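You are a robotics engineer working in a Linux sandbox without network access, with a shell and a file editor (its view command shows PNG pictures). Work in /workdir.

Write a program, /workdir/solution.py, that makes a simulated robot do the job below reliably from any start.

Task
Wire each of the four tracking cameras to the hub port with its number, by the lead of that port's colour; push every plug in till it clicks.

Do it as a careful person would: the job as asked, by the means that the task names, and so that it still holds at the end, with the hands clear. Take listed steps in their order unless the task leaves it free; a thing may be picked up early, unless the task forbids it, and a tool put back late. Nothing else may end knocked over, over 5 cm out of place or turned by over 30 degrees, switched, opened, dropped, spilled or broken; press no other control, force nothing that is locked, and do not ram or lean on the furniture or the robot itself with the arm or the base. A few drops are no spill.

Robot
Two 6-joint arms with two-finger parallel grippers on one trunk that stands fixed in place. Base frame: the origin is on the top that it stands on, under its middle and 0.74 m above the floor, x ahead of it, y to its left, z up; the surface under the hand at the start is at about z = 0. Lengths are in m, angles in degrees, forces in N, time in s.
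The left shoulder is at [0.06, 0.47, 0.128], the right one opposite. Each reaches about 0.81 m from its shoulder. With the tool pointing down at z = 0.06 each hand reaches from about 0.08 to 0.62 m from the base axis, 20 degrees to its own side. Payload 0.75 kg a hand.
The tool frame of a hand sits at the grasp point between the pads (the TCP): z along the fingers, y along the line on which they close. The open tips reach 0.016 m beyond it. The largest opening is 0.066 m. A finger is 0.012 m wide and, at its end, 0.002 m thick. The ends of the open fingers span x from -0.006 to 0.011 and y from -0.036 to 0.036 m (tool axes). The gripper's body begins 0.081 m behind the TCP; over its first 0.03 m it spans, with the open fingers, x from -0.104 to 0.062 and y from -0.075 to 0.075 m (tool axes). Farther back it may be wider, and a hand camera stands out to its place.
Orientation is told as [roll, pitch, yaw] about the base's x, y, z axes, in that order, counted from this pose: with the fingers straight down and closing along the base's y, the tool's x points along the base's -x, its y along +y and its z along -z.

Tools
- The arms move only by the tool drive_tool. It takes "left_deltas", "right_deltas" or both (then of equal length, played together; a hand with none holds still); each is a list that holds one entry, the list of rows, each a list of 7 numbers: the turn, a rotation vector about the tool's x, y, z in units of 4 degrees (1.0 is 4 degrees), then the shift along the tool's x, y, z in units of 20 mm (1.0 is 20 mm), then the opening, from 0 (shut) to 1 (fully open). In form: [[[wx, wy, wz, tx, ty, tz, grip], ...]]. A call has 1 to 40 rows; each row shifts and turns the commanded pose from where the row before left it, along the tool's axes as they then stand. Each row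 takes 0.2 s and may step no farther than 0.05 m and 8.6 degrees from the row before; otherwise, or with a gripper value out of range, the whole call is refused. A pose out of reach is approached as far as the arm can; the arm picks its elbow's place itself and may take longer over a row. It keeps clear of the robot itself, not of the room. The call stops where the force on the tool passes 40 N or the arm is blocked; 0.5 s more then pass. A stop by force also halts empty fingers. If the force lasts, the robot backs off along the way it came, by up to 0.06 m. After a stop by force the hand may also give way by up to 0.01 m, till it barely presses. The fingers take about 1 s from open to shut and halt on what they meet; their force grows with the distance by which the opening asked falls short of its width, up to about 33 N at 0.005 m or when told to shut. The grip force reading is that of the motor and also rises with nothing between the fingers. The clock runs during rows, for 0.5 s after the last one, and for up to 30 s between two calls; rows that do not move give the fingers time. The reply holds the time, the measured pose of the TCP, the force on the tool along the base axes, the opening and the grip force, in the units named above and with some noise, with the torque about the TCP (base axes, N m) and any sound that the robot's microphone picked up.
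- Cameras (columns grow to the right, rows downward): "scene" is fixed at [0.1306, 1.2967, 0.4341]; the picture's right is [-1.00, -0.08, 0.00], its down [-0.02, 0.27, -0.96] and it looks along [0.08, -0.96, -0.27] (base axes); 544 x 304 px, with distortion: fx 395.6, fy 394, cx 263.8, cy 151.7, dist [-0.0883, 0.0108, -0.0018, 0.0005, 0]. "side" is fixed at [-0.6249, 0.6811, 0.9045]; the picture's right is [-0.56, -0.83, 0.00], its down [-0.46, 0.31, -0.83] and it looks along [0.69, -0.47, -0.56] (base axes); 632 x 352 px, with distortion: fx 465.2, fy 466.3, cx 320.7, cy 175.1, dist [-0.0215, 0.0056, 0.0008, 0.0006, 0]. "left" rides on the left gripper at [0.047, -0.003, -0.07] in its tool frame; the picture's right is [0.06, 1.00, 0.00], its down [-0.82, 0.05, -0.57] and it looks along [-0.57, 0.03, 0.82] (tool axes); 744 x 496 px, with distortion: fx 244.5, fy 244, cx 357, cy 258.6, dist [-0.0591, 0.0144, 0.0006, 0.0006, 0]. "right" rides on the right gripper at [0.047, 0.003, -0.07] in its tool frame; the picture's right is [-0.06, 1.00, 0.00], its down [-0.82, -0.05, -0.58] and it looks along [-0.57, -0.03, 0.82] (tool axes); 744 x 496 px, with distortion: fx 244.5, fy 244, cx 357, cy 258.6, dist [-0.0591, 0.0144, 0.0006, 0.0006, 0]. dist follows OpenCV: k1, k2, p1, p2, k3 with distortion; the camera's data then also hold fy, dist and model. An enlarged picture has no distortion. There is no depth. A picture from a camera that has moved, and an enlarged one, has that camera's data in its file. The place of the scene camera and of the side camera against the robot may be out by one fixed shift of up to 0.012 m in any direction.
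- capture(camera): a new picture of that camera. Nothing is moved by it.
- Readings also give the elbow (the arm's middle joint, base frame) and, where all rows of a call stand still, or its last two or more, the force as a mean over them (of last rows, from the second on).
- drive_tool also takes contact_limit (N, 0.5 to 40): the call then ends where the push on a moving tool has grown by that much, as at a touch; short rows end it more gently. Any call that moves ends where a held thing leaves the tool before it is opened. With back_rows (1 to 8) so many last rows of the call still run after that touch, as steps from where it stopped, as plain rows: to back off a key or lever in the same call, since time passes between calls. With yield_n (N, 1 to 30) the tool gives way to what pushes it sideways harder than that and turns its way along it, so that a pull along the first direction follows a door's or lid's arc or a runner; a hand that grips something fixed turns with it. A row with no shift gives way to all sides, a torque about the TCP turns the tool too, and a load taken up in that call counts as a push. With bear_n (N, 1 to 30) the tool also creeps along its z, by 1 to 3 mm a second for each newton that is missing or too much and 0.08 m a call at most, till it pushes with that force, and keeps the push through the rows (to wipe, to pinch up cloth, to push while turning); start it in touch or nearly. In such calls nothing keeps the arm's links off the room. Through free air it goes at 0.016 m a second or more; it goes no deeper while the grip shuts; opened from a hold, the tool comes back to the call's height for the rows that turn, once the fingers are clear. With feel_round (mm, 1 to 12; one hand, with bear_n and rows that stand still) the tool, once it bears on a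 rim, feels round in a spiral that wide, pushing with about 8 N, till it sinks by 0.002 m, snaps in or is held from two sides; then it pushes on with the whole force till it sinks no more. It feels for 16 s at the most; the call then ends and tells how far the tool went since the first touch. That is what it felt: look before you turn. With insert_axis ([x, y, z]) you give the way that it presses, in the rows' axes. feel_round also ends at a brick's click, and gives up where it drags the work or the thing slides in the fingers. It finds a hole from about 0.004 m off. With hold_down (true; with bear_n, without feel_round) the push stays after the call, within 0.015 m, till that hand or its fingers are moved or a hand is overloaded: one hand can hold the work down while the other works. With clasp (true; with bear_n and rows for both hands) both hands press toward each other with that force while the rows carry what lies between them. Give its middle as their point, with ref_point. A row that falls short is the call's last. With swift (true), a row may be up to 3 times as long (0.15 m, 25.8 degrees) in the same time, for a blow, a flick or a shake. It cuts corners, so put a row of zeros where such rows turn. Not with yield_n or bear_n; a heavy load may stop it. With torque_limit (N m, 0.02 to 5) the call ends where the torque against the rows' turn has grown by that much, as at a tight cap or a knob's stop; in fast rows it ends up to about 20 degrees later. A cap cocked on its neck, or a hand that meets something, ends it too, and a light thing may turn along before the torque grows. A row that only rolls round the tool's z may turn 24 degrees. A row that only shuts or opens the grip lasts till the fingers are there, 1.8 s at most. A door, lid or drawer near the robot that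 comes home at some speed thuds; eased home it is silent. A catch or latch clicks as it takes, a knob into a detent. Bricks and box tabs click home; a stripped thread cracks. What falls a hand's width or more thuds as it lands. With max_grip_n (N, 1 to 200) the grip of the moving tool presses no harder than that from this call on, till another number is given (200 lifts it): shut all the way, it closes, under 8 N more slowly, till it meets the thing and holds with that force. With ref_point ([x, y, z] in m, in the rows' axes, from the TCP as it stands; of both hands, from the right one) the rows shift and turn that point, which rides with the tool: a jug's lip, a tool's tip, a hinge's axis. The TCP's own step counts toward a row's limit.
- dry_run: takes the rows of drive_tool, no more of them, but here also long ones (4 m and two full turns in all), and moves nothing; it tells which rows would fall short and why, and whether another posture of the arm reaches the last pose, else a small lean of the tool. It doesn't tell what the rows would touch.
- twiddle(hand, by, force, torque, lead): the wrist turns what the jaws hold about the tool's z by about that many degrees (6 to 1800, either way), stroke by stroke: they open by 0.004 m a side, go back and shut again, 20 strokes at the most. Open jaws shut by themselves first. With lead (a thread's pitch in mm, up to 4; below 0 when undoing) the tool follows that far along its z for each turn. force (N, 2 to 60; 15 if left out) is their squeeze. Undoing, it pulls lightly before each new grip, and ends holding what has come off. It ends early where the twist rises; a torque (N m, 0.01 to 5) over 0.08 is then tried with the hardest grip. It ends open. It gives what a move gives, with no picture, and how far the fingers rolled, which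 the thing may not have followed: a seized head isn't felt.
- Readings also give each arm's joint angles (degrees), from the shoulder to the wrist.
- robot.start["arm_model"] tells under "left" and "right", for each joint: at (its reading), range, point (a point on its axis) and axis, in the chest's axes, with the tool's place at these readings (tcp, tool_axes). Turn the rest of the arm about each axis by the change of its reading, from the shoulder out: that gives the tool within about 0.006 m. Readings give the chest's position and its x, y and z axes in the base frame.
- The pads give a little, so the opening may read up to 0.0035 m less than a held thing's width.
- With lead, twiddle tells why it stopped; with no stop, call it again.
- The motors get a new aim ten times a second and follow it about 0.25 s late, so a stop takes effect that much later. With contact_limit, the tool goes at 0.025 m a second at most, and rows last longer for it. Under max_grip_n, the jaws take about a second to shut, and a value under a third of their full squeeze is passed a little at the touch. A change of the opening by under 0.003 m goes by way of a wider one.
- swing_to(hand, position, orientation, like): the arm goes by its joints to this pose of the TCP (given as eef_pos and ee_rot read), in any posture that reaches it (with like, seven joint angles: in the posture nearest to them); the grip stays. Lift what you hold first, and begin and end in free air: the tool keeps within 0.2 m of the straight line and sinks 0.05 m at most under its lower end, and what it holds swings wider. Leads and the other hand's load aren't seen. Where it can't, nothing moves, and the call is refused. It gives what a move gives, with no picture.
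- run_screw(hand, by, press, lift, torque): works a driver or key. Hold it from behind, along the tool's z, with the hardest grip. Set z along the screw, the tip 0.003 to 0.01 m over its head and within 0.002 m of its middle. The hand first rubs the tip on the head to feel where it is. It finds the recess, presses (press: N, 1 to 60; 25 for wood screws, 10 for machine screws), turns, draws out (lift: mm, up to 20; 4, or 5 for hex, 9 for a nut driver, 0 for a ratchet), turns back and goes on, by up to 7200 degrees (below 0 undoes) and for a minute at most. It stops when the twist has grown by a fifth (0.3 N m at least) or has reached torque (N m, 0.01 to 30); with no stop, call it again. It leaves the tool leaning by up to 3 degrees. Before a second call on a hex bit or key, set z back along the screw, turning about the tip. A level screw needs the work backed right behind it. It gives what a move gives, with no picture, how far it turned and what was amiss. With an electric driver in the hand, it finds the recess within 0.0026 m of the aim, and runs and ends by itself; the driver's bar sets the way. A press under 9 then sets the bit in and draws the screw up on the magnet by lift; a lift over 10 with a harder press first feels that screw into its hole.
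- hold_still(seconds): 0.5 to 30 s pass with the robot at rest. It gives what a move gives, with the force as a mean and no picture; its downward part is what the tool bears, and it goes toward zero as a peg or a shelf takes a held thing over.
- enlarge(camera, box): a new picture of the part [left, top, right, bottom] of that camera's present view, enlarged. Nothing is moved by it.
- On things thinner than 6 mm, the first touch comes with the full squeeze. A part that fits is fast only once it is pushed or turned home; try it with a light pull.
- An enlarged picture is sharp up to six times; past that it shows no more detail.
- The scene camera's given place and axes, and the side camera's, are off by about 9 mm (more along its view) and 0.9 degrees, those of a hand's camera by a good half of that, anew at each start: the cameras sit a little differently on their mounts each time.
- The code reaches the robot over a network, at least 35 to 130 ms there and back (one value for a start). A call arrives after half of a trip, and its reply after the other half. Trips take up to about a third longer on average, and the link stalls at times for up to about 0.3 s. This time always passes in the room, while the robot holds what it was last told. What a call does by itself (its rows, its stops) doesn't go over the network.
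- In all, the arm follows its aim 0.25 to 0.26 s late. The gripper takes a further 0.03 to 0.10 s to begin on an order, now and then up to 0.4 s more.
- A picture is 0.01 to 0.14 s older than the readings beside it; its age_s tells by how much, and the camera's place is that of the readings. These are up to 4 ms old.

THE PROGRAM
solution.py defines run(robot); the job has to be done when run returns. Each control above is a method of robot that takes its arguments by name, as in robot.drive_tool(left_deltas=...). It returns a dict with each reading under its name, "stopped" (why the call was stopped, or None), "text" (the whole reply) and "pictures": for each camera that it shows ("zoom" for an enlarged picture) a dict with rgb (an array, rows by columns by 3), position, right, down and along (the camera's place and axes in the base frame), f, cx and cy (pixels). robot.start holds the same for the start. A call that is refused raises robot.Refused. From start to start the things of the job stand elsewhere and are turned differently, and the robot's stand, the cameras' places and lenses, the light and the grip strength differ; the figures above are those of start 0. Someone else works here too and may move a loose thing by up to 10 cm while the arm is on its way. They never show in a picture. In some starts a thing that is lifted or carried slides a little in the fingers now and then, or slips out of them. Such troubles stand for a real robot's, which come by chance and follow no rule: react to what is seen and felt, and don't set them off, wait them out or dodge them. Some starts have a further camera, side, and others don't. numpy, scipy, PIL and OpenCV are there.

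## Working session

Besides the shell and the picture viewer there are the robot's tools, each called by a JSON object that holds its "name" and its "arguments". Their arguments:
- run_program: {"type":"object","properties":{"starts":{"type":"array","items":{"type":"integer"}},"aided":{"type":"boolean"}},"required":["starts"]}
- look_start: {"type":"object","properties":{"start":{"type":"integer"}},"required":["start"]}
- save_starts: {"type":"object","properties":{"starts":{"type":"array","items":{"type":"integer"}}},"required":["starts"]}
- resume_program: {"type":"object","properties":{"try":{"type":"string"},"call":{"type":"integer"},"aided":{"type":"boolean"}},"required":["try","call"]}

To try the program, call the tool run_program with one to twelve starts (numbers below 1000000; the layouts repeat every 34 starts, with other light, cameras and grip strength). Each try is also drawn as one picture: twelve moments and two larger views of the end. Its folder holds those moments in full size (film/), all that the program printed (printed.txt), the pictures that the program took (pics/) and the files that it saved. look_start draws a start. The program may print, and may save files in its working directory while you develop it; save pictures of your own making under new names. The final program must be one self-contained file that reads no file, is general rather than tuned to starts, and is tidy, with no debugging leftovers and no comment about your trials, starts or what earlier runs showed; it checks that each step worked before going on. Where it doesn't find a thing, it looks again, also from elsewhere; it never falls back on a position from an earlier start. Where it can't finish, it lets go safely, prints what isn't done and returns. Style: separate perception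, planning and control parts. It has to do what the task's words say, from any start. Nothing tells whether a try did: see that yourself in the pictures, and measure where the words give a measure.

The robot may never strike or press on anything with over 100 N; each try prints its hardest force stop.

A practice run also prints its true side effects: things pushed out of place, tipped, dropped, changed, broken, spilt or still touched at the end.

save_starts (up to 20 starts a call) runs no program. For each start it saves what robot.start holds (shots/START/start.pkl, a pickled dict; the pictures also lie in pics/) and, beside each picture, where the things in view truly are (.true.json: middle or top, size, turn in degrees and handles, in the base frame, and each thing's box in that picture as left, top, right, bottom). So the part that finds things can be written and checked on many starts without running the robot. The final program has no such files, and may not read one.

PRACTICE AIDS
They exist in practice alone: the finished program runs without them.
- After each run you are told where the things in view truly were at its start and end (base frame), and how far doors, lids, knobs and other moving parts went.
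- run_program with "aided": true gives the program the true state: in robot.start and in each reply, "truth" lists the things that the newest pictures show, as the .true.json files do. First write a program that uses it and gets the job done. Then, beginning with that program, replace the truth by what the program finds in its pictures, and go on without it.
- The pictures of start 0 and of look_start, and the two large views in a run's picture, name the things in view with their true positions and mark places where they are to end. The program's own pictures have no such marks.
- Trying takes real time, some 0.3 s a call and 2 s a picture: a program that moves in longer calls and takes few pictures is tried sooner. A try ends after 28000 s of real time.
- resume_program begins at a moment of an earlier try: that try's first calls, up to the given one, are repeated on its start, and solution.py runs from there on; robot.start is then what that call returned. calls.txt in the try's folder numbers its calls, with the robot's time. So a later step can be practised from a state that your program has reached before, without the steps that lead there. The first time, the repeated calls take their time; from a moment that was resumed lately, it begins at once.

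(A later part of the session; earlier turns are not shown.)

```bash
cd /workdir && cat src/a_head.py src/d_plug.py
```

```text
"""Wire four tracking cameras to their hub ports with the leads of the ports' colours.

Each colour marks two sockets, one on a camera and one on the hub. The hand cameras find the
sockets and the loose plugs; a hand takes a plug from above, lines it up by sight and pushes it in.

Parts: geometry, perception, planning, control, job. Lengths are in m, angles in degrees.
A pose is a 4 x 4 matrix. Plug and socket frames have x along the way in, y left and z up.
"""
import itertools
import re

import cv2
import numpy as np
from scipy.sparse.csgraph import dijkstra
from scipy.spatial.transform import Rotation

COLOURS = ("red", "yellow", "green", "blue")
HANDS = ("left", "right")

# A plug, about the middle of its body.
BODY = np.array([0.028, 0.017, 0.015])
BODY_ROUNDING = 0.0018
TIP = np.array([0.0128, 0.012, 0.0082])
TIP_CHAMFER = 0.0016
NOSE = BODY[0] / 2 + TIP[0]
CABLE = 0.006

# A socket's print, width by height: the coloured frame outside and inside, and the metal rim.
FRAME_OUTER = np.array([0.029, 0.0258])
FRAME_INNER = np.array([0.0191, 0.0163])
RIM = np.array([0.0136, 0.0097])


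# ======================================================================== geometry

def rot(axis, degrees):
    return Rotation.from_euler(axis, degrees, degrees=True).as_matrix()


def pose(position=(0.0, 0.0, 0.0), turn=None):
    matrix = np.eye(4)
    matrix[:3, 3] = position
    if turn is not None:
        matrix[:3, :3] = turn
    return matrix


def inverse(matrix):
    return pose(-matrix[:3, :3].T @ matrix[:3, 3], matrix[:3, :3].T)


def apply(matrix, points):
    return np.asarray(points, float) @ matrix[:3, :3].T + matrix[:3, 3]


def shifted(matrix, step):
    return pose(matrix[:3, 3] + step, matrix[:3, :3])


def turn_vector(turn):
    """The rotation vector of a rotation matrix, in degrees."""
    return Rotation.from_matrix(turn).as_rotvec(degrees=True)


def turn_matrix(vector):
    return Rotation.from_rotvec(vector, degrees=True).as_matrix()


def distance(first, second):
    return float(np.linalg.norm(first[:3, 3] - second[:3, 3]))


def turn_between(first, second):
    return float(np.linalg.norm(turn_vector(first[:3, :3].T @ second[:3, :3])))


def heading(matrix):
    return float(np.degrees(np.arctan2(matrix[1, 0], matrix[0, 0])))


def wrap(degrees):
    return (degrees + 180.0) % 360.0 - 180.0


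def unit(vectors):
    vectors = np.asarray(vectors, float)
    return vectors / (np.linalg.norm(vectors, axis=-1, keepdims=True) + 1e-12)


# ------------------------------------------------------------------------ plugs

def box_outline(eye, centre, size, rounding, spacing=0.0012):
    """Points on the outline of a rounded box seen from `eye`, with tangents and normals."""
    half = np.asarray(size) / 2 - rounding
    rows = [np.zeros((0, 9))]
    for a in range(3):
        b, c = (a + 1) % 3, (a + 2) % 3
        tangent = np.eye(3)[a]
        for sb, sc in itertools.product((-1, 1), repeat=2):
            corner = np.array(centre, float)
            corner[[b, c]] += sb * half[b], sc * half[c]
            normal = unit(np.cross(tangent, corner - eye))
            normal *= np.sign(normal[b] * sb + normal[c] * sc)
            if normal[b] * sb >= 0 and normal[c] * sc >= 0:
                run = np.linspace(-1, 1, int(2 * half[a] / spacing)) * (half[a] - 0.0007)
                points = corner + rounding * normal + run[:, None] * tangent
                rows.append(np.c_[points, np.tile(np.r_[tangent, normal], (len(run), 1))])
    return np.vstack(rows)


def behind_box(eye, points, half):
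    """Whether the line of sight to each point passes through a box about the origin."""
    ray = points - eye
    ray = np.where(np.abs(ray) < 1e-9, 1e-9, ray)
    crossings = np.stack([(-half - eye) / ray, (half - eye) / ray])
    enter, leave = crossings.min(axis=0).max(axis=1), crossings.max(axis=0).min(axis=1)
    return (enter < leave) & (enter < 1)


def plug_edges(eye):
    """Outline points of a plug's body and metal tip as seen from `eye`, and which are metal."""
    body = box_outline(eye, (0, 0, 0), BODY, BODY_ROUNDING)
    length = TIP[0] - TIP_CHAMFER
    tip = box_outline(eye, (BODY[0] / 2 + length / 2, 0, 0), (length, *TIP[1:]), 0.0, 0.0008)
    tip = tip[~behind_box(eye, tip[:, :3], BODY / 2 + 0.0003)]
    rows = np.vstack([body, tip])
    return rows[:, :3], rows[:, 3:6], rows[:, 6:], np.arange(len(rows)) >= len(body)


def fit_plug(view, colour, guess, sigma, reach=0.003, prior=None):
    """Refine a plug's pose. Returns it with the shares of body and tip outline that were seen."""
    member = view.member(colour)
    scale = view.pixels_per_metre(guess[:3, 3])
    prior = guess if prior is None else prior
    current, seen = guess, (0.0, 0.0)
    for stage, span in enumerate((reach, reach, reach / 2, 0.001, 0.0006, 0.0005)):
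        span = max(span * scale, 1.5)
        points, tangents, outwards, metal = plug_edges(apply(inverse(current), view.eye))
        turn = current[:3, :3].T
        pixels, normals = outward_normals(view, apply(current, points), tangents @ turn,
                                          outwards @ turn)
        spread = max(0.0004 * scale, 0.7)
        lines, offsets = profiles(view.rgb, pixels, normals, span, spread)
        change = np.linalg.norm(slope(lines), axis=2)
        own, _ = profiles(member, pixels, normals, span, spread)
        inner, outer = np.roll(own, 6, axis=1), np.roll(own, -6, axis=1)
        fitting = np.where(metal[:, None], (1 - inner) * (stage > 1), np.maximum(inner - outer, 0))
        found, strength = peaks(change, offsets, span, np.minimum(change, 0.3) * fitting)
        usable = view.inside(pixels, 4) & (strength > 0.015)
        if usable.sum() < 10:
            return current, (0.0, 0.0)
        weights = usable * np.clip(strength / 0.1, 0, 1)
        current, error = solve_pose(view, current, points, pixels + found[:, None] * normals,
                                    normals, weights, prior, sigma, max(0.6, span / 5))
        good = usable & (np.abs(error) < max(0.7, 0.00022 * scale))
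        seen = (good[~metal].mean(), good[metal].mean() if metal.any() else 0.0)
    return current, seen


def plug_probes():
    """Points of a plug's plan: on its body, on its boot, beside its body, on its metal tip."""
    x, y = BODY[:2] / 2
    body = [(a, b) for a in np.linspace(-x + 0.002, x - 0.002, 6) for b in (-0.006, 0, 0.006)]
    boot = [(-x - a, 0) for a in (0.002, 0.005, 0.008, 0.011, 0.014, 0.017)]
    beside = [(a, s * (y + 0.003)) for a in np.linspace(-x, x, 6) for s in (-1, 1)]
    beside += [(-x - a, s * 0.0085) for a in (0.004, 0.009) for s in (-1, 1)]
    tip = [(x + a, b) for a in (0.005, 0.009) for b in (-0.003, 0, 0.003)]
    return [np.array(points) for points in (body, boot, beside, tip)]


class TableMap:
    """A picture laid out flat at the heights of a lying plug's foot, axis and top."""

    STEP = 0.001

    def __init__(self, view, table, half_size):
        """`table` is a pose on the table top in the middle of the square to be mapped."""
        self.view, self.table, self.half = view, table, np.array(half_size, float)
        x, y = np.meshgrid(*(np.arange(-h, h, self.STEP) for h in self.half))
        self.pixels = [view.project(apply(table, np.stack([x, y, np.full_like(x, z)], axis=-1)))
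                       for z in (0.002, 0.008, 0.0135)]
        self.layers = {colour: [sample(view.member(colour), pixels) for pixels in self.pixels]
                       for colour in COLOURS}

    def cells(self, places):
        return (places + self.half) / self.STEP

    def candidates(self, colour):
        """Places where the colour lies thicker than a cable."""
        mask = (np.minimum(self.layers[colour][1], self.layers[colour][2]) > 0.5).astype(np.uint8)
        depth = cv2.GaussianBlur(cv2.distanceTransform(mask, cv2.DIST_L2, 5), (0, 0), 1.0)
        crest = depth >= cv2.dilate(depth, np.ones((17, 17)))
        tops = np.argwhere(crest & (depth > 4.0) & (depth < 14))
        tops = sorted(tops, key=lambda top: abs(depth[tuple(top)] - 8))[:14]
        return [top[::-1] * self.STEP - self.half for top in tops]

    def match(self, colour, place):
        """The best lie of a plug of this colour near a place: its score and its pose."""
        foot, axis, top = self.layers[colour]
        others = np.max([self.layers[c][2] for c in COLOURS if c != colour], axis=0)
        maps = (np.maximum(np.minimum(foot, top), 0.6 * others), np.maximum(axis, 0.5 * others),
                np.minimum(foot, top), np.minimum(axis, top))
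        best = np.array([*place, 0.0])
        for span, step, turns in ((0.012, 0.002, np.arange(0, 360, 10)),
                                  (0.002, 0.0007, np.arange(-9, 10, 1.5))):
            grid = np.arange(-span, span + 1e-6, step)
            tries = best + np.array(list(itertools.product(grid, grid, turns)))
            cos, sin = np.cos(np.radians(tries[:, 2:])), np.sin(np.radians(tries[:, 2:]))
            score = np.zeros(len(tries))
            for image, probe, weight in zip(maps, plug_probes(), (0.75, 0.25, -0.6, -0.4)):
                places = np.stack([tries[:, :1] + cos * probe[:, 0] - sin * probe[:, 1],
                                   tries[:, 1:2] + sin * probe[:, 0] + cos * probe[:, 1]], axis=-1)
                score += weight * sample(image, self.cells(places)).mean(axis=1)
            best = (tries[np.argmax(score)] if span > 0.01
                    else tries[score >= score.max() - 0.01].mean(axis=0))
        return score.max(), self.table @ pose((*best[:2], BODY[2] / 2), rot("z", best[2]))

    def plugs(self, colour, least=0.7):
        """The plugs of a colour on the map as (score, pose), best first."""
        finds = sorted((self.match(colour, place) for place in self.candidates(colour)),
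                       key=lambda find: -find[0])
        kept = []
        for score, plug in finds:
            if score > least and all(np.linalg.norm((plug - k)[:3, 3]) > 0.015 for _, k in kept):
                kept.append((score, plug))
        return kept

    def lead(self, *colours):
        """Base frame places, two millimetres apart, where leads of these colours lie."""
        mask = np.max([self.layers[colour][0] for colour in colours], axis=0) > 0.5
        places = np.argwhere(mask[::2, ::2])[:, ::-1] * 2 * self.STEP - self.half
        return apply(self.table, np.c_[places, np.full(len(places), CABLE / 2)])

    def clutter(self, colour):
        return self.lead(*(c for c in COLOURS if c != colour))

    def pieces(self, colour):
        """Poses of straight bits of a lead's cable with no other lead close by."""
        own, others = self.lead(colour), self.clutter(colour)
        pieces = []
        for place in own[np.unique(np.round(own[:, :2] / 0.008), axis=0, return_index=True)[1]]:
            near = own[np.linalg.norm(own - place, axis=1) < 0.013]
            if len(near) > 12 and not np.any(np.linalg.norm(others - place, axis=1) < 0.012):
                spread, axes = np.linalg.eigh(np.cov(near[:, :2].T))
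                if spread[0] < 0.003 ** 2 and spread[1] > 0.0055 ** 2:
                    yaw = np.degrees(np.arctan2(axes[1, 1], axes[0, 1]))
                    pieces.append(pose(near.mean(axis=0), rot("z", yaw)))
        return pieces

    def pieces_behind(self, colour, plug):
        """The pieces of a plug's own end of its lead, by their distance from it along the lead."""
        pieces = self.pieces(colour)
        own = np.unique(np.round(self.lead(colour)[:, :2] / 0.005), axis=0) * 0.005
        places = np.vstack([apply(plug, (-0.03, 0, 0))[:2], *(p[:2, 3] for p in pieces), own])
        hops = np.linalg.norm(places[:, None] - places, axis=2) + 1e-6
        ways = dijkstra(hops * (1 + hops / 0.025) * (hops < 0.07), indices=0)[1:len(pieces) + 1]
        return [pieces[i] for i in np.argsort(ways) if ways[i] < 0.33]


def on_side(plug):
    """Whether a plug lies on its narrow side."""
    return abs(plug[2, 1]) > abs(plug[2, 2])


def fit_rolled(view, colour, start):
    """Fit a plug from one first guess; returns its merit, its pose and the share of body seen."""
    plug, _ = fit_plug(view, colour, start, [0.012] * 3 + [6] * 3)
    plug, seen = fit_plug(view, colour, plug, [0.012] * 3 + [6] * 3, 0.0015, start)
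    return 0.7 * seen[0] + 0.3 * seen[1], plug, seen[0]


def measure_lying(view, colour, guess, was_on_side):
    """The pose of a lying plug, however it is rolled, and the share of its outline seen."""
    fits = []
    for slide in (0, -0.005, 0.005):
        if all(seen < 0.75 for _, _, seen in fits):
            fits += [fit_rolled(view, colour, guess @ pose((slide, 0, 0), rot("x", roll)))
                     for roll in np.arange(-67.5, 91, 22.5)]
    clear = [fit for fit in fits if fit[2] > 0.65 or on_side(fit[1]) == was_on_side]
    _, plug, seen = max(clear or fits, key=lambda fit: (
        fit[0] + 0.06 * (on_side(fit[1]) == was_on_side) + 0.03 * (fit[1][2, 2] > 0.98)))
    return plug @ pose(turn=rot("x", 180 * (plug[2, 2] < 0))), seen


def measure_hanging(view, colour, guess):
    """The pose of a plug that hangs in the air near `guess`, or None."""
    table = TableMap(view, guess @ pose((0, 0, -BODY[2] / 2)), (0.055, 0.055))
    fits = [fit_rolled(view, colour, shifted(find, depth * unit(find[:3, 3] - view.eye))
                       @ pose(turn=rot("YX", (pitch, roll))))
            for _, find in table.plugs(colour, 0.4)[:2] for depth in (-0.012, 0, 0.012)
            for pitch in (-15, 0, 15) for roll in (-44, -22, 0, 22, 44)]
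    _, plug, seen = max(fits, key=lambda fit: fit[0], default=(0, None, 0))
    return plug if seen > 0.55 and turn_between(plug, guess) < 60 else None


def outline_colour(view, colour, plugs):
    """For each pose of a plug: how its outline stands out, and how far its ends spill colour."""
    points, tangents, outwards, metal = plug_edges(apply(inverse(plugs[0]), view.eye))

    def coloured(probes):
        probes = np.einsum("nij,kj->nki", plugs[:, :3, :3], probes) + plugs[:, None, :3, 3]
        return sample(view.member(colour), view.project(probes))

    within, outside, middle = (coloured(probes[~metal]) for probes in (
        points - 0.001 * outwards, points + 0.001 * outwards, 0.45 * points))
    ends = [(tangents[:, 1] * points[:, 2] * side > 0)[~metal] for side in (-1, 1)]
    spill = np.max([outside @ end / max(end.sum(), 1) for end in ends], axis=0)
    # Unlike a plug, a socket's frame has no colour in its middle.
    return (within - outside).mean(axis=1) + 2 * np.minimum(middle.mean(axis=1) - 0.45, 0), spill


def measure_held(view, colour, guess):
    """The pose of a plug between the fingers, wherever it has slid to from `guess`; or None."""
    tries = np.array([guess] + [guess @ pose((x, 0, z), turn)
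                                for turn in rot("y", np.arange(-24.0, 25.0, 6.0)[:, None])
                                for x in np.arange(-0.014, 0.0141, 0.002)
                                for z in np.arange(-0.012, 0.0091, 0.0015)])
    starts = guess, *tries[np.argsort(-outline_colour(view, colour, tries)[0])[:5]]
    found = []
    for start in starts:
        plug, seen = fit_plug(view, colour, start, [0.005, 0.002, 0.005, 2, 6, 2], 0.002)
        (contrast,), (spill,) = outline_colour(view, colour, plug[None])
        seen = seen[0] + 0.3 * seen[1]
        if seen > 0.45 and contrast > 0.2 and spill < 0.8:
            found.append((seen + contrast + 0.15 * (start is guess), plug))
    return max(found, key=lambda fit: fit[0], default=(0, None))[1]


def measure_seat(view, colour, guess):
    """How far a plug stands out of its socket, which is near `guess`; None if that isn't seen."""
    body = pose((-BODY[0] / 2, 0, 0))
    fits = []
    for start in likely_sockets(view, colour, guess):
        local = inverse(start @ body)
        fits.append(fit_socket(view, colour, start, [0.004] * 3 + [2] * 3, 0.0012, lambda points:
                               behind_box(apply(local, view.eye), apply(local, points), BODY / 2)))
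    socket, seen = max(fits, key=lambda fit: fit[1].sum())
    if min(seen[0, :2].max(), seen[0, 2], seen[1, 2]) < 0.4:
        return None
    outline = box_outline(apply(inverse(socket @ body), view.eye), (0, 0, 0), BODY, BODY_ROUNDING)
    edge = outline[(outline[:, 4] > 0) & (outline[:, 0] > 0)]
    gaps = np.arange(-0.001, 0.008, 0.0001)
    places = edge[:, :3] - gaps[:, None, None] * (1, 0, 0)
    tint = view.rgb @ np.float32(FRAME_TINTS[colour])
    on, off = (sample(tint, view.project(apply(socket @ body, places + step * edge[:, 6:])))
               for step in (-0.0004, 0.0004))
    contrast = np.median(on - off, axis=1)
    return gaps[np.argmax(contrast)] if contrast.max() > 0.015 else np.inf


def colour_share(view, colours, points):
    """The share of the points at which a picture shows one of the colours."""
    pixels = view.project(points)[None]
    return float(np.mean(np.max([sample(view.member(c), pixels) for c in colours], axis=0) > 0.5))


def leads_across(view, colour, plug, ahead):
    """The colours of the other leads that lie across a plug, up to `ahead` of its middle."""
    top = [apply(plug, (x, 0, 0)) + (0, 0, 0.007 if x < BODY[0] / 2 else 0.004)
           + y * unit(np.cross((0, 0, 1), plug[:3, 0]))
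           for x in np.arange(-0.011, ahead, 0.002) for y in (-0.004, 0, 0.004)]
    return [c for c in COLOURS if c != colour and colour_share(view, [c], np.array(top)) > 0.07]


def lead_beside(view, colour, plug):
    """Whether another lead lies where the fingers go."""
    beside = [(x, side * y, -0.005) for x in np.arange(-0.012, 0.0121, 0.002)
              for y in np.arange(0.012, 0.02, 0.002) for side in (-1, 1)]
    places = apply(pose(plug[:3, 3], rot("z", heading(plug))), beside)
    return colour_share(view, [c for c in COLOURS if c != colour], places) > 0.03
```

```bash
cd /workdir && cat src/k_hand.py src/f_reach.py src/g_room.py; cat dbg.py
```

```text
# ======================================================================== control

FULL_OPENING = 0.066
PAD_GIVE = 0.0017       # the most by which a held plug reads narrower than it is
SAG = np.array([0.0, 0.0, 0.007])
TRAVEL_HEIGHT, CARRY_HEIGHT = 0.15, 0.08


class Hand:
    """One arm with its gripper and camera.

    The joints are soft, so every move is commanded as a step from the measured pose.
    """

    def __init__(self, robot, name):
        self.robot, self.name = robot, name
        self.side = 1.0 if name == "left" else -1.0
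        self.arm = ArmModel(robot.start, name)
        self.gains = white_balance(robot.start["pictures"][name])
        self.grip = 1.0
        self.clicks = 0
        self.read(robot.start)
        self.aimed_turn = self.tool[:3, :3]
        # The camera in the tool frame: as the readings have it, and as it really sits.
        self.told_mount = inverse(self.tool) @ View(robot.start["pictures"][name], self.gains).pose
        self.mount = self.told_mount

    def read(self, reply):
        self.reply = reply
        self.tool = pose(reply[self.name + "_eef_pos"],
                         rot("xyz", reply[self.name + "_ee_rot"]) @ TOOL_DOWN)
        self.opening = reply[self.name + "_opening"]
        self.listen(reply)

    def listen(self, reply):
        """Count the sounds of a plug's catch taking."""
        self.clicks += len(re.findall("snap|click", str(reply.get("heard"))))

    def holds(self):
        return self.grip == 0 and self.opening > 0.008

    def look(self, around=None, width=None):
        """A new picture: the whole view, or `width` pixels round a point, enlarged."""
        if around is None:
            reply = self.robot.capture(camera=self.name)
        else:
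            whole = View(self.robot.start["pictures"][self.name], self.gains)
            whole.place(self.tool @ self.mount)
            size = np.array([whole.width, whole.height])
            box = size * width / whole.width
            corner = np.clip(whole.project(around) - box / 2, 0, size - box)
            reply = self.robot.enlarge(camera=self.name,
                                       box=[int(v) for v in (*corner, *(corner + box))])
        self.listen(reply)
        view = View(reply["pictures"][self.name if around is None else "zoom"], self.gains)
        self.tool = view.pose @ inverse(self.told_mount)
        view.place(self.tool @ self.mount)
        return view

    def calibrate(self, view):
        """Find how the camera sits from where it sees the fingertips; True if it saw them well."""
        seen_at, share = fit_fingers(view, self.tool, self.opening)
        if share < 0.7:
            return False
        self.mount = inverse(seen_at) @ view.pose
        view.place(self.tool @ self.mount)
        return True

    def swing(self, tool):
        """Go by the joints to a pose in free air, into the elbow-up posture."""
        angles = Rotation.from_matrix(tool[:3, :3] @ TOOL_DOWN).as_euler("xyz", degrees=True)
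        self.read(self.robot.swing_to(hand=self.name, position=(tool[:3, 3] + SAG).tolist(),
                                      orientation=angles.tolist(),
                                      like=self.arm.posture(tool).tolist()))
        self.aimed_turn = tool[:3, :3]

    def drive(self, rows, **options):
        """Play rows; True unless they were stopped."""
        rows = [[float(v) for v in (*row, self.grip)] for row in rows]
        for first in range(0, len(rows), 40):
            self.read(self.robot.drive_tool(**{self.name + "_deltas": [rows[first:first + 40]]},
                                            **options))
            if self.reply["stopped"]:
                self.aimed_turn = self.tool[:3, :3]
                return False
        return True

    def rows(self, tools):
        """The rows that lead from pose to pose, and the commanded turn after them."""
        rows, last, turn = [], self.tool, self.aimed_turn
        for new in tools:
            spin = new[:3, :3] @ last[:3, :3].T
            rows.append(np.r_[turn.T @ turn_vector(spin) / 4, turn.T @ (new - last)[:3, 3] / 0.02])
            turn, last = spin @ turn, new
        return rows, turn

    def move(self, *tools, step=0.04, rest=1, **options):
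        """Go through poses; True if the tool has come near the last one."""
        way = [new for last, goal in zip((self.tool, *tools), tools)
               for new in self.arm.between(last, goal, step, 7.0)]
        rows, self.aimed_turn = self.rows(way)
        done = self.drive(rows + [np.zeros(6)] * rest, **options)
        if turn_between(self.tool, pose(turn=self.aimed_turn)) > 10:
            self.aimed_turn = self.tool[:3, :3]
        return done and distance(self.tool, tools[-1]) < 0.025

    def sweep(self, goal):
        """Go through free air to a pose that is turned far from the present one."""
        return self.move(*self.arm.arc(np.array(self.reply[self.name + "_joint angles"]), goal))

    def could_go(self, tools):
        """Whether the robot would let the hand travel to the first pose and on through the rest."""
        way = self.arm.route(self.tool, tools[0], TRAVEL_HEIGHT)
        way = way[:-2:3] + way[-2:] + tools[1:]
        rows = [[float(v) for v in (*row, self.grip)] for row in self.rows(way)[0]]
        reply = self.robot.dry_run(**{self.name + "_deltas": [rows]})
        self.listen(reply)
        short = re.search(r"fall short: rows? ([0-9, ]+)", reply["text"])
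        return not short or max(map(int, re.findall(r"[0-9]+", short[1]))) <= len(way) - len(tools)

    def travel(self, goal):
        """Take the empty hand over everything to a pose."""
        goal = self.arm.drawn_in(goal)
        if distance(self.tool, goal) < 0.04 and turn_between(self.tool, goal) < 15:
            return self.move(goal)
        return self.move(*self.arm.route(self.tool, goal, TRAVEL_HEIGHT))

    def carry(self, goal, rail):
        """Take a plug to a pose, low down and well in front of the rail."""
        way = self.arm.route(self.tool, goal, CARRY_HEIGHT, rail.keep_off)
        return self.move(*way) and self.holds()

    def bear(self, way, force, rows, **options):
        """Creep along a direction for so many rows' time, until pushing with a force."""
        return self.drive([np.zeros(6)] * rows, bear_n=force,
                          insert_axis=(self.aimed_turn.T @ way).tolist(), **options)

    def lower(self, tool):
        """Go slowly down to a pose, or until the hand touches something."""
        self.move(tool, step=0.004, rest=0, contact_limit=12)

    def set_opening(self, opening):
        self.grip = float(np.clip(opening / FULL_OPENING, 0, 1))
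        self.drive([np.zeros(6)])

    def back_away(self, length=0.05):
        """Draw the fingers back and up."""
        away = unit(UP - self.tool[:3, 2])
        return self.move(shifted(self.tool, length * away), step=0.02, rest=0)

    def park(self):
        goal = pose((0.25, 0.42 * self.side, 0.22), tool_turn(0, 10))
        if self.tool[2, 2] > -0.65 and self.tool[2, 3] > 0.08:
            self.sweep(goal)
        if distance(self.tool, goal) > 0.05 and not self.travel(goal):
            self.move(shifted(self.tool, max(0.2 - self.tool[2, 3], 0) * UP))
            self.swing(goal)


# ======================================================================== planning

TOOL_DOWN = np.diag([-1.0, 1.0, -1.0])
UP = np.array([0.0, 0.0, 1.0])


def tool_turn(yaw, pitch, roll=0.0):
    """A tool that faces `yaw`, its fingers leaning forward by `pitch` and left by `roll`."""
    return Rotation.from_euler("ZXY", (yaw, roll, -pitch), degrees=True).as_matrix() @ TOOL_DOWN


def tool_angles(tool):
    yaw, roll, pitch = Rotation.from_matrix(tool[:3, :3] @ TOOL_DOWN).as_euler("ZXY", degrees=True)
    return np.array([yaw, -pitch, roll])


class ArmModel:
    """Which poses an arm reaches with its elbow up and room to spare in every joint."""

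    JOINTS = [0, 1, 3, 4, 5, 6]
    SPARE_REACH, SPARE_ANGLE, LEAST_WRIST_BEND = 0.022, 6.0, 18.0

    def __init__(self, start, name):
        self.name = name
        model = start["arm_model"][name]
        chest = pose(start["chest position"], np.array(start["chest axes"]).T)
        self.at, self.limits = np.array(model["at"]), np.array(model["range"])
        self.points = apply(chest, model["point"])
        self.axes = unit(np.array(model["axis"]) @ chest[:3, :3].T)
        self.tool = chest @ pose(model["tcp"], np.array(model["tool_axes"]).T)
        self.shoulder, elbow, wrist = self.points[[1, 3, 5]]
        self.wrist = apply(inverse(self.tool), wrist)
        self.reach = (np.linalg.norm(elbow - self.shoulder) + np.linalg.norm(wrist - elbow)
                      - self.SPARE_REACH)

    def forward(self, joints):
        """The tool's pose at these joint angles, and its Jacobian."""
        chain, axes, points = np.eye(4), [], []
        for j in self.JOINTS:
            axes.append(chain[:3, :3] @ self.axes[j])
            points.append(apply(chain, self.points[j]))
            turn = cv2.Rodrigues(self.axes[j] * np.radians(joints[j] - self.at[j]))[0]
            chain = chain @ pose(self.points[j] - turn @ self.points[j], turn)
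        tool = chain @ self.tool
        return tool, np.vstack([np.cross(axes, tool[:3, 3] - points).T, np.transpose(axes)])

    def bearing(self, tool):
        way = apply(tool, self.wrist) - self.shoulder
        return float(np.degrees(np.arctan2(way[1], way[0])))

    def angles(self, tool):
        """Yaw, pitch and roll of a tool, the yaw counted so that the last joint does not wrap."""
        angles, bearing = tool_angles(tool), self.bearing(tool)
        angles[0] = bearing + wrap(angles[0] - bearing)
        return angles

    def spare_reach(self, tool):
        return self.reach - np.linalg.norm(apply(tool, self.wrist) - self.shoulder)

    def posture(self, tool):
        """Joint angles that give this tool pose, or None."""
        if self.spare_reach(tool) < 0:
            return None
        sense, bearing = self.axes[0, 2], self.bearing(tool)
        joints = np.array([sense * bearing, 0, 0, 100, 0, 70,
                           sense * wrap(bearing - tool_angles(tool)[0])], float)
        for _ in range(25):
            reached, jacobian = self.forward(joints)
            error = np.r_[(tool - reached)[:3, 3],
                          np.radians(turn_vector(tool[:3, :3] @ reached[:3, :3].T))]
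            if np.linalg.norm(error) < 1e-3:
                room = np.minimum(joints - self.limits[:, 0], self.limits[:, 1] - joints)
                fits = room[self.JOINTS].min() > self.SPARE_ANGLE and joints[3] > 30
                return joints if fits and joints[5] > self.LEAST_WRIST_BEND else None
            step = np.linalg.solve(jacobian.T @ jacobian + 1e-5 * np.eye(6), jacobian.T @ error)
            joints[self.JOINTS] += np.degrees(step * min(1.0, 0.5 / np.abs(step).max()))
        return None

    def reaches(self, *tools, spare=0.0):
        return (all(self.spare_reach(tool) >= spare for tool in tools)
                and all(self.posture(tool) is not None for tool in tools))

    def drawn_in(self, tool):
        """A pose moved level toward the shoulder, if need be, until it is within reach."""
        way = unit((self.shoulder - apply(tool, self.wrist)) * (1, 1, 0))
        for _ in range(40):
            if self.spare_reach(tool) < 0:
                tool = shifted(tool, 0.005 * way)
        return tool

    def between(self, start, end, step, turn):
        """Poses evenly spaced along the straight way from `start`, ending at `end`."""
        angles = self.angles(start), self.angles(end)
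        # Under a roll, yaw and pitch add up to a larger turn.
        roll = np.radians(min(max(abs(angles[0][2]), abs(angles[1][2])), 90))
        whole_turn = np.linalg.norm(angles[1] - angles[0]) * np.sqrt(1 + np.sin(roll))
        count = max(1, int(np.ceil(max(distance(start, end) / step, whole_turn / turn))))
        places = np.linspace(start[:3, 3], end[:3, 3], count + 1)
        return [pose(place, tool_turn(*turns))
                for place, turns in zip(places, np.linspace(*angles, count + 1))][1:]

    def arc(self, joints, goal):
        """Poses on the way to `goal` when all joints turn evenly from these angles."""
        end = self.posture(goal)
        if end is None:
            return [goal]
        way = [self.forward(angles)[0]
               for angles in np.linspace(joints, end, int(np.abs(end - joints).max() / 6) + 2)]
        lowest = min(way[0][2, 3], goal[2, 3])
        return [shifted(tool, max(lowest - tool[2, 3], 0) * UP) for tool in way[1:-1]] + [goal]

    def route(self, start, goal, height, keep_off=None):
        """Poses that rise to `height`, cross over round the arm's own foot and sink to `goal`.

        `keep_off` moves a pose of the crossing away from the rail.
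        """
        ends = [shifted(tool, max(height - tool[2, 3], 0) * UP) for tool in (start, goal)]
        radii = [min(0.23, np.linalg.norm((tool[:3, 3] - self.shoulder)[:2])) for tool in ends]
        if keep_off is not None:
            ends = [keep_off(tool) for tool in ends]
        crossing = ends[:1] + self.between(*ends, 0.036, 6.5)
        way = []
        for i, tool in enumerate(crossing):
            radius = min(0.23, radii[0] + 0.025 * i, radii[1] + 0.025 * (len(crossing) - 1 - i))
            out = (tool[:3, 3] - self.shoulder) * (1, 1, 0)
            tool = shifted(tool, max(radius - np.linalg.norm(out), 0) * unit(out))
            way.append(self.drawn_in(tool))
        return way + [goal]


# ------------------------------------------------------------------------ the things on the table

class Socket:
    """A socket: where it roughly is, and where each hand has seen it from close by."""

    def __init__(self, colour, rough):
        self.colour, self.rough = colour, rough
        self.close = {}
        self.filled = self.secured = False
        self.pushed_by = self.pushed_at = None
        self.tries = self.fumbles = self.pulls = self.pushes = 0
        self.spots, self.missed = [], []    # where its plug was put down, and its lead not caught

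    def level(self, name):
        """Its pose for a hand, upright and square to the rail."""
        return pose(self.close.get(name, self.rough)[:3, 3], self.rough[:3, :3])


class Plug:
    """A loose plug as last seen; a hidden one is known only by its lead running out of sight."""

    def __init__(self, colour, place, score, hidden=False):
        self.colour, self.pose, self.score, self.hidden = colour, place, score, hidden
        self.covers, self.crowded = [], False


class Rail:
    """The row of cameras and the hub, put together from pictures of their sockets."""

    def __init__(self, pictures):
        """`pictures` holds, for each picture, its camera's place and its (colour, pose) finds."""
        groups = [np.array([socket[:3, 3] for _, socket in finds]) for _, finds in pictures]
        spread = np.vstack([group - group.mean(axis=0) for group in groups])
        slope = spread[:, 0] @ spread[:, 1] / (spread[:, 1] @ spread[:, 1] + 1e-3)
        turn = rot("z", -np.degrees(np.arctan(slope)))
        self.frame = pose(np.vstack(groups).mean(axis=0), turn)
        self.sockets = []
        sightings = [(np.linalg.norm(socket[:3, 3] - eye), colour, tuple(socket[:3, 3]))
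                     for eye, finds in pictures for colour, socket in finds]
        for _, colour, place in sorted(sightings):
            known = self.of(colour)
            if len(known) < 2 and all(abs(s.rough[1, 3] - place[1]) > 0.07 for s in known):
                self.sockets.append(Socket(colour, pose(place, turn)))

    def of(self, colour):
        return sorted((s for s in self.sockets if s.colour == colour), key=lambda s: s.rough[1, 3])

    def gap(self, points):
        """How far points lie in front of the sockets."""
        return -apply(inverse(self.frame), points)[..., 0]

    def face_x(self, y):
        origin, normal = self.frame[:3, 3], self.frame[:3, 0]
        return origin[0] - (y - origin[1]) * normal[1] / normal[0]

    def keep_off(self, tool):
        return shifted(tool, -max(CARRY_GAP - self.gap(tool[:3, 3]), 0) * self.frame[:3, 0])


def gripper_points(opening):
    """Points on the outside of the gripper, in the tool frame."""
    half = opening / 2
    sections = np.array([(-0.003, 0.008, half + 0.003, 0.0165),
                         (-0.015, 0.015, half + 0.018, -0.015),
                         (-0.028, 0.025, half + 0.034, -0.045)])
    sections = np.vstack([np.linspace(a, b, 4) for a, b in zip(sections, sections[1:])]
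                         + [[(-0.022, 0.022, 0.075, z) for z in (-0.078, -0.1)],
                            [(-0.104, -0.06, 0.024, z) for z in (-0.081, -0.125)],
                            [(0.04, 0.062, 0.02, -0.06), (-0.04, 0.04, 0.04, -0.16)]])
    return np.array([(x, y, z) for front, back, side, z in sections
                     for x in np.linspace(front, back, 3) for y in np.linspace(-side, side, 5)])


class Room:
    """What a gripper has to keep clear of: the rail, plugs already in, and the robot's own body."""

    ELBOW_ROOM = 0.235      # from a foot's axis; farther out the body is in no grasp's way

    def __init__(self, rail, arms):
        self.rail = rail
        self.feet = np.array([arm.shoulder[:2] for arm in arms])
        self.posts = [(np.zeros(2), 0.04, 0.6)]
        for foot in self.feet:
            self.posts += [(foot, 0.105, 0.011), (foot, 0.085, 0.15)]

    def foot_distance(self, places):
        return np.linalg.norm(np.asarray(places)[..., None, :2] - self.feet, axis=-1).min(axis=-1)

    def body_distance(self, places):
        """How far places are from the axis of a foot, or from the slimmer trunk between them."""
        trunk = np.linalg.norm(np.asarray(places)[..., :2], axis=-1) + 0.045
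        return np.minimum(self.foot_distance(places), trunk)

    def openness(self, places):
        """How far places lie within the part of the table where plugs are easy to take."""
        return np.minimum(self.body_distance(places) - self.ELBOW_ROOM,
                          self.rail.gap(places) - CARRY_GAP + 0.01)

    def toward_body(self, place):
        axes = np.vstack([self.feet, (0, 0)]) - place[:2]
        return unit([*axes[np.argmin(np.linalg.norm(axes, axis=1))], 0])

    def clearance(self, name, tool, opening):
        points = apply(tool, gripper_points(opening))
        gaps = [np.maximum(np.linalg.norm(points[:, :2] - middle, axis=1) - radius,
                           points[:, 2] - top) for middle, radius, top in self.posts]
        for socket in self.rail.sockets:
            local = apply(inverse(socket.level(name)), points)
            boxes = [((0.05, 0, 0.015), (0.05, 0.075, 0.06))]
            if socket.filled:
                boxes.append(((-0.03, 0, 0), (0.03, 0.009, 0.008)))
            gaps += [np.max(np.abs(local - middle) - half, axis=1) for middle, half in boxes]
        return float(np.min(gaps))




# ---- development only
import pickle as _pk, functools as _ft, traceback as _tb, time as _tm
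_LOG=[]; _T=[]; _NOW=[0.0]; _CALL=[0]
def D(T): return '%s %s'%(np.round(T[:3,3]*1000,1).tolist(),np.round(Rotation.from_matrix(T[:3,:3]).as_euler('xyz',degrees=True),0).astype(int).tolist())
def say(*a): _T.append('%5.0f c%-3d '%(_NOW[0],_CALL[0])+' '.join(str(x) for x in a))
def keep(tag,**kw):
    for k,v in kw.items():
        if isinstance(v,View):
            kw[k]=dict(pose=v.pose,n=getattr(v,'n',None),hand=getattr(v,'hand',None))
    _LOG.append((tag,kw))
def dump():
    _pk.dump(_LOG,open('log.pkl','wb')); open('trace.txt','w').write('\n'.join(_T)+'\n')
def after(owner,name):
    def deco(f):
        g=getattr(owner,name) if owner else globals()[name]
        def w(*a,**k):
            r=g(*a,**k); f(r,*a,**k); return r
        if owner: setattr(owner,name,w)
        else: globals()[name]=w
    return deco
def G(g): return 'grasp(%d,%d,%d)'%(g.yaw,g.pitch,g.roll)
_N=[0]; _STAT={}
def stat(k): _STAT[k]=_STAT.get(k,0)+1
@after(Hand,'look')
def _(v,h,*a,**k):
    _CALL[0]+=1; v.n=_N[0]; v.hand=h.name; _N[0]+=1; keep('look',view=v,tool=h.tool,opening=h.opening)
@after(Hand,'read')
def _(r,h,reply):
    _NOW[0]=reply['time']; _CALL[0]+=('arm_model' not in reply)
    extra=[l for l in reply['text'].split('\n') if not l.startswith(('left_','right_','chest','time','left joints','right joints','stops so far'))]
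    t=' | '.join(extra)
    t=re.sub(r'the force on the tool changed by as much.*','LIMIT',t); t=re.sub(r'\(the readings are from.*','',t); t=t.replace('hand out of reach, approached as far as the arm can','OUT')
    if extra and 'arm_model' not in reply: say('    !',h.name,t[:200])
    if 'OUT' in t: stat('out')
    if 'passed its limit' in t or 'blocked' in t: stat('forcestop')
@after(Hand,'move')
def _(r,h,*tools,**k):
    if not r and 'contact_limit' not in k: say('    ! move short',h.name,D(h.tool),'wanted',D(tools[-1])); stat('short')
@after(Hand,'calibrate')
def _(r,h,v): say('calib',h.name,r,D(inverse(h.told_mount)@h.mount))
@after(None,'find_sockets')
def _(r,v,*a,**k):
    say('  sockets #%d'%v.n,[(c[0],int(T[0,3]*1000),int(T[1,3]*1000),int(T[2,3]*1000)) for c,T in r])
    for c,T in r: keep('socket',view=v,socket=T)
@after(None,'loose_plugs')
def _(r,t,*a):
    say('  loose #%d'%t.view.n,[(p.colour[0],round(float(p.score),2),int(p.pose[0,3]*1000),int(p.pose[1,3]*1000),int(heading(p.pose))) for p in r])
@after(None,'measure_lying')
def _(r,v,c,g,w): keep('plug',view=v,plug=r[0],colour=c,guess=g,kind='lying'); say('  lying #%d'%v.n,c,D(r[0]),round(r[1],2))
@after(None,'leads_across')
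def _(r,v,c,p,ahead):
    if r: say('    covered' if ahead>0.02 else '    TRAPPED #%d'%v.n,r); stat('covered' if ahead>0.02 else 'trapped')
    if ahead<0.02: keep('plug',view=v,plug=p,colour=c,guess=p,kind='lifted')
@after(None,'measure_held')
def _(r,v,c,g):
    keep('plug',view=v,plug=g if r is None else r,colour=c,guess=g,kind='held')
    if r is None: say('  held NOT FOUND #%d'%v.n); stat('heldfail')
    else: say('  held #%d change'%v.n,D(inverse(g)@r))
@after(Entry,'sight_mouth')
def _(r,e,v):
    keep('socket',view=v,socket=e.seen)
    say('  sight True off',np.round(e.offset()*1000,1).tolist(),'sock',D(e.seen),'held',D(e.held))
@after(Entry,'line_up')
def _(r,e):
    if not r: say('  lined False'); stat('badhold')
@after(None,'measure_socket')
def _(r,v,c,g,h): say('  msock #%d'%v.n,None if r is None else np.round((inverse(g)@r)[:3,3]*1000,1).tolist())
_enter0=Entry.enter
def _enter1(e,aim):
    h=e.hand; offs=[]; mv=h.move
    def m(*a,**k):
        r=mv(*a,**k); offs.append(np.round(e.offset()*1000,1).tolist()); return r
    h.move=m
    try: r=_enter0(e,aim)
    finally: del h.move
    say('  enter',r,len(offs),*offs[-5:]); r or stat('touch'); return r
Entry.enter=_enter1
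@after(Job,'find_rail')
def _(r,j): say('RAIL',D(j.rail.frame))
@after(Hand,'bear')
def _(r,h,way,f,*a,**k): say('  bear',f,h.clicks,h.reply[h.name+'_wrist_force'],'spare',int(1000*h.arm.spare_reach(h.tool)))
@after(Entry,'push_home')
def _(r,e):
    say('  home',r,np.round(e.offset()*1000,1).tolist())
    stat('in' if r else 'miss')
@after(None,'seen_empty')
def _(r,v,c,s,slack):
    if slack<0.02 and r is not None: say('  STILL EMPTY'); stat('notsit')
@after(Hand,'could_go')
def _(r,h,tools): _CALL[0]+=1; None
@after(Planner,'pull')
def _(r,pl,plug,pieces,cl,n): say(' pull',len(pieces),None if r is None else (r[0].name,G(r[1]),D(r[2]),np.round(r[3],2).tolist())); stat('pull')
@after(None,'draw_lead')
def _(r,*a): say('  drawn',np.round(r,3))
@after(None,'catch_lead')
def _(r,*a):
    say('  pull caught',r)
    if not r: stat('pullfail')
@after(None,'sight_piece')
def _(r,v,c,p): say('  piece #%d'%v.n,None if r is None else D(r))
@after(None,'measure_seat')
def _(r,v,c,g):
    keep('seat',view=v,socket=g,colour=c); say('SEAT #%d'%v.n,c,int(g[1,3]*1000),None if r is None else round(r*1000,1))
    if r is None: stat('seatunseen')
    elif r>=SEATED_GAP: stat('seatgap')
@after(None,'close_in')
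def _(r,h,rail,p,g): say('  closed in',r,np.round((h.tool-g.tool(p.pose,0,p.crowded))[:3,3]*1000,1).tolist())
@after(None,'close_in')
def _(r,*a): r or stat('closefail')
@after(Hand,'set_opening')
def _(r,h,o):
    if o==0: say('  shut',h.opening)
@after(None,'grip_plug')
def _(r,h,p,g):
    if not r: say('  GRIP FAILED'); stat('gripfail')
@after(None,'set_down')
def _(r,h,t): say('  set down',D(t)); stat('down')
@after(Planner,'shift')
def _(r,pl,plug,*a): say(' shift',None if r is None else (r[0].name,G(r[1]),D(r[2])))
@after(Planner,'next_task')
def _(r,pl,*a):
    if r: say('TASK',r[0].colour,'socket y',int(r[0].rough[1,3]*1000),'plug',D(r[1].pose),'gap',int(1000*pl.rail.gap(r[1].pose[:3,3])),'tries',r[0].tries,'hidden'*r[1].hidden)
@after(Job,'search')
def _(r,j,o): say('SEARCHED',j.missing()); stat('search')
@after(None,'push_again')
def _(r,h,s): say('PUSHED AGAIN',s.colour,r,h.clicks); stat('again')
@after(Hand,'listen')
def _(r,h,reply):
    if reply.get('heard') and 'snap' not in str(reply['heard']): stat(str(reply['heard']))
@after(Planner,'handover')
def _(r,pl,plug,s): say(' handover',None if r is None else (r.giver.name,G(r.lift),'spread',int(r.spread(plug)),D(r.meeting)))
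@after(None,'measure_hanging')
def _(r,v,c,g):
    keep('plug',view=v,plug=g if r is None else r,colour=c,guess=g,kind='hanging'); say('  hanging #%d'%v.n,None if r is None else D(inverse(g)@r))
@after(None,'hand_over')
def _(r,*a): say('  HANDED',r); stat('handed' if r else 'handfail')
@after(Job,'let_go')
def _(r,j): say('LET GO'); stat('letgo')
_take=Job.take
def _take2(j,h,s,p,g,room):
    say(' take',h.name,G(g),'clear',round(1000*j.planner.clearance(h.arm,g,p.pose))); stat('take'); return _take(j,h,s,p,g,room)
Job.take=_take2
_run=run
def run(robot):
    try: _run(robot)
    except Exception: say(_tb.format_exc()); print(_tb.format_exc()[-600:])
    finally: print(_STAT); dump()
```

```bash
cd /workdir && cat ed.py mk.py mkres.py && rm -rf src_035 && cp -r src src_035 && grep -n "neck" src/*.py dbg.py | cut -c1-120
```

```text
def sub(f,a,b):
    p='/workdir/src/'+f if not f.startswith('/') else f; t=open(p).read(); assert t.count(a)==1,(f,t.count(a),a[:60]); open(p,'w').write(t.replace(a,b))
def between(f,a,b,new):
    p='/workdir/src/'+f if not f.startswith('/') else f; t=open(p).read(); i=t.index(a); j=t.index(b,i) if b else len(t); open(p,'w').write(t[:i]+new+t[j:])
import sys,build
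t=build.text()
for f in sys.argv[1:]: t+=open(f).read()
open('/workdir/solution.py','w').write(t); compile(t,'s','exec')
# mkres.py start 'filled list of (colour,index)' only_colour  -> solution.py that carries on from a resumed moment
import sys,pickle,json,os,re,glob,numpy as np
run,filled,only=sys.argv[1],sys.argv[2],sys.argv[3]
n=int(run.split('start')[1])
seen={}
for l in open(f'runs/{run}/trace.txt'):
    m=re.search(r'sockets #\d+ (\[.*\])',l)
    if m and float(l.split()[0])<45:
        for c,x,y,z in eval(m[1]): seen.setdefault(c,[]).append((x,y,z))
socks=[]
for c,name in zip('rygb',("red","yellow","green","blue")):
    P=np.array(seen[c],float); mid=(P[:,1].max()+P[:,1].min())/2
    for part in (P[P[:,1]<mid],P[P[:,1]>=mid]): socks.append((name,(part.mean(axis=0)/1000).round(4).tolist()))
code=f'''
class _Proxy:
    def __init__(s,r,st): s._r,s.start=r,st
    def __getattr__(s,k): return getattr(s._r,k)
def _run(robot):
    job=Job(_Proxy(robot,_pk.load(open('/workdir/shots/{n}/start.pkl','rb'))))
    now=robot.hold_still(seconds=0.5)
    for h in job.hands.values():
        h.read(now); h.aimed_turn=h.tool[:3,:3]
    for h in job.hands.values():
        h.grip=1.0; h.park(); h.move(h.tool); h.calibrate(h.look())
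    job.rail=Rail([(np.array([0.2,0,0.2]),[(c,pose(p)) for c,p in {socks}])])
    for c in COLOURS:
        for i,s in enumerate(job.rail.of(c)):
            s.filled=c[0]+str(i) in {filled.split(',')}
            if not s.filled and c[0] not in '{only}': s.tries=99
    job.planner=Planner(job.rail,[h.arm for h in job.hands.values()],lambda arm,tools: job.use(arm.name).could_go(tools))
    job.missing=lambda m=job.missing: [c for c in m() if c[0] in '{only}']
    global MOST_TRIES; MOST_TRIES=int({sys.argv[4] if len(sys.argv)>4 else 6})
    job.wire(); job.let_go(); job.report()
'''
open('xres.py','w').write(open('dbg.py').read()+code)
os.system('python3 mk.py xres.py'); print(socks)
src/h_plan.py:60:def neck(plug):
src/h_plan.py:69:    One arm lifts it by the neck and leans over; the other takes it by its sides in the air.
src/h_plan.py:78:        flipped = self.lift.tool(neck(plug))[:3, 2] @ plug[:3, 2] < 0
src/h_plan.py:83:        return inverse(self.upright(plug)) @ self.lift.tool(neck(plug))
src/h_plan.py:184:                        and self.feasible(giver, plan.lift, neck(plug))
src/h_plan.py:185:                        and self.allowed(giver, plan.lift, neck(plug))):
src/m_skills.py:218:        giver.travel(plan.lift.tool(neck(plug.pose), lift))
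src/m_skills.py:223:            or not grip_cable(giver, plan.lift, neck(plug.pose))):
```

```bash
cd /workdir && grep -n -E 'TASK|RAIL' runs/033_start60/trace.txt | cut -c1-150 | sed -n '1,16p'; ls runs | tail -15
```

```text
5:   14 c10  RAIL [363.6, 80.9, 26.2] [0, 0, 4]
13:   41 c24  TASK green socket y 433 plug [306.6, 275.7, 7.5] [0, 0, 94] gap 42 tries 0 
24:   68 c43  TASK blue socket y -146 plug [89.7, -345.6, 7.5] [0, 0, -91] gap 304 tries 0 
26:   74 c48  TASK blue socket y -146 plug [89.7, -345.6, 7.5] [0, 0, -91] gap 304 tries 0 
30:   79 c51  TASK blue socket y -146 plug [82.0, -353.9, 1.6] [-4, -2, -87] gap 312 tries 1 
42:  100 c72  TASK blue socket y -146 plug [160.0, -200.0, 6.6] [0, 0, -87] gap 223 tries 2 
62:  133 c101 TASK blue socket y -9 plug [76.9, 302.9, 7.5] [0, 0, 90] gap 269 tries 0 
64:  141 c106 TASK blue socket y -9 plug [76.9, 302.9, 7.5] [0, 0, 90] gap 269 tries 0 
68:  146 c109 TASK blue socket y -9 plug [85.2, 358.1, 6.4] [6, -1, 84] gap 257 tries 1 
78:  175 c129 TASK blue socket y -9 plug [116.7, 231.0, 7.5] [0, 0, 57] gap 235 tries 2 
98:  211 c159 TASK yellow socket y 123 plug [262.0, 378.3, 7.5] [0, 0, 92] gap 79 tries 0 
100:  214 c163 TASK yellow socket y 123 plug [262.0, 378.3, 7.5] [0, 0, 92] gap 79 tries 0 
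104:  219 c166 TASK yellow socket y 123 plug [277.2, 398.3, -1.0] [3, 0, 93] gap 62 tries 1 
125:  253 c199 TASK green socket y 433 plug [240.0, 108.0, 1.9] [0, 0, 94] gap 121 tries 1 
127:  257 c202 TASK green socket y 433 plug [240.0, 108.0, 1.9] [0, 0, 94] gap 121 tries 1 
131:  262 c204 TASK green socket y 433 plug [219.7, 102.9, 4.8] [1, 0, 112] gap 141 tries 2 
029_start6
030_start24
031_start24
032_start25
033_start40
033_start42
033_start45
033_start48
033_start49
033_start51
033_start56
033_start58
033_start59
033_start60
035_start60
```

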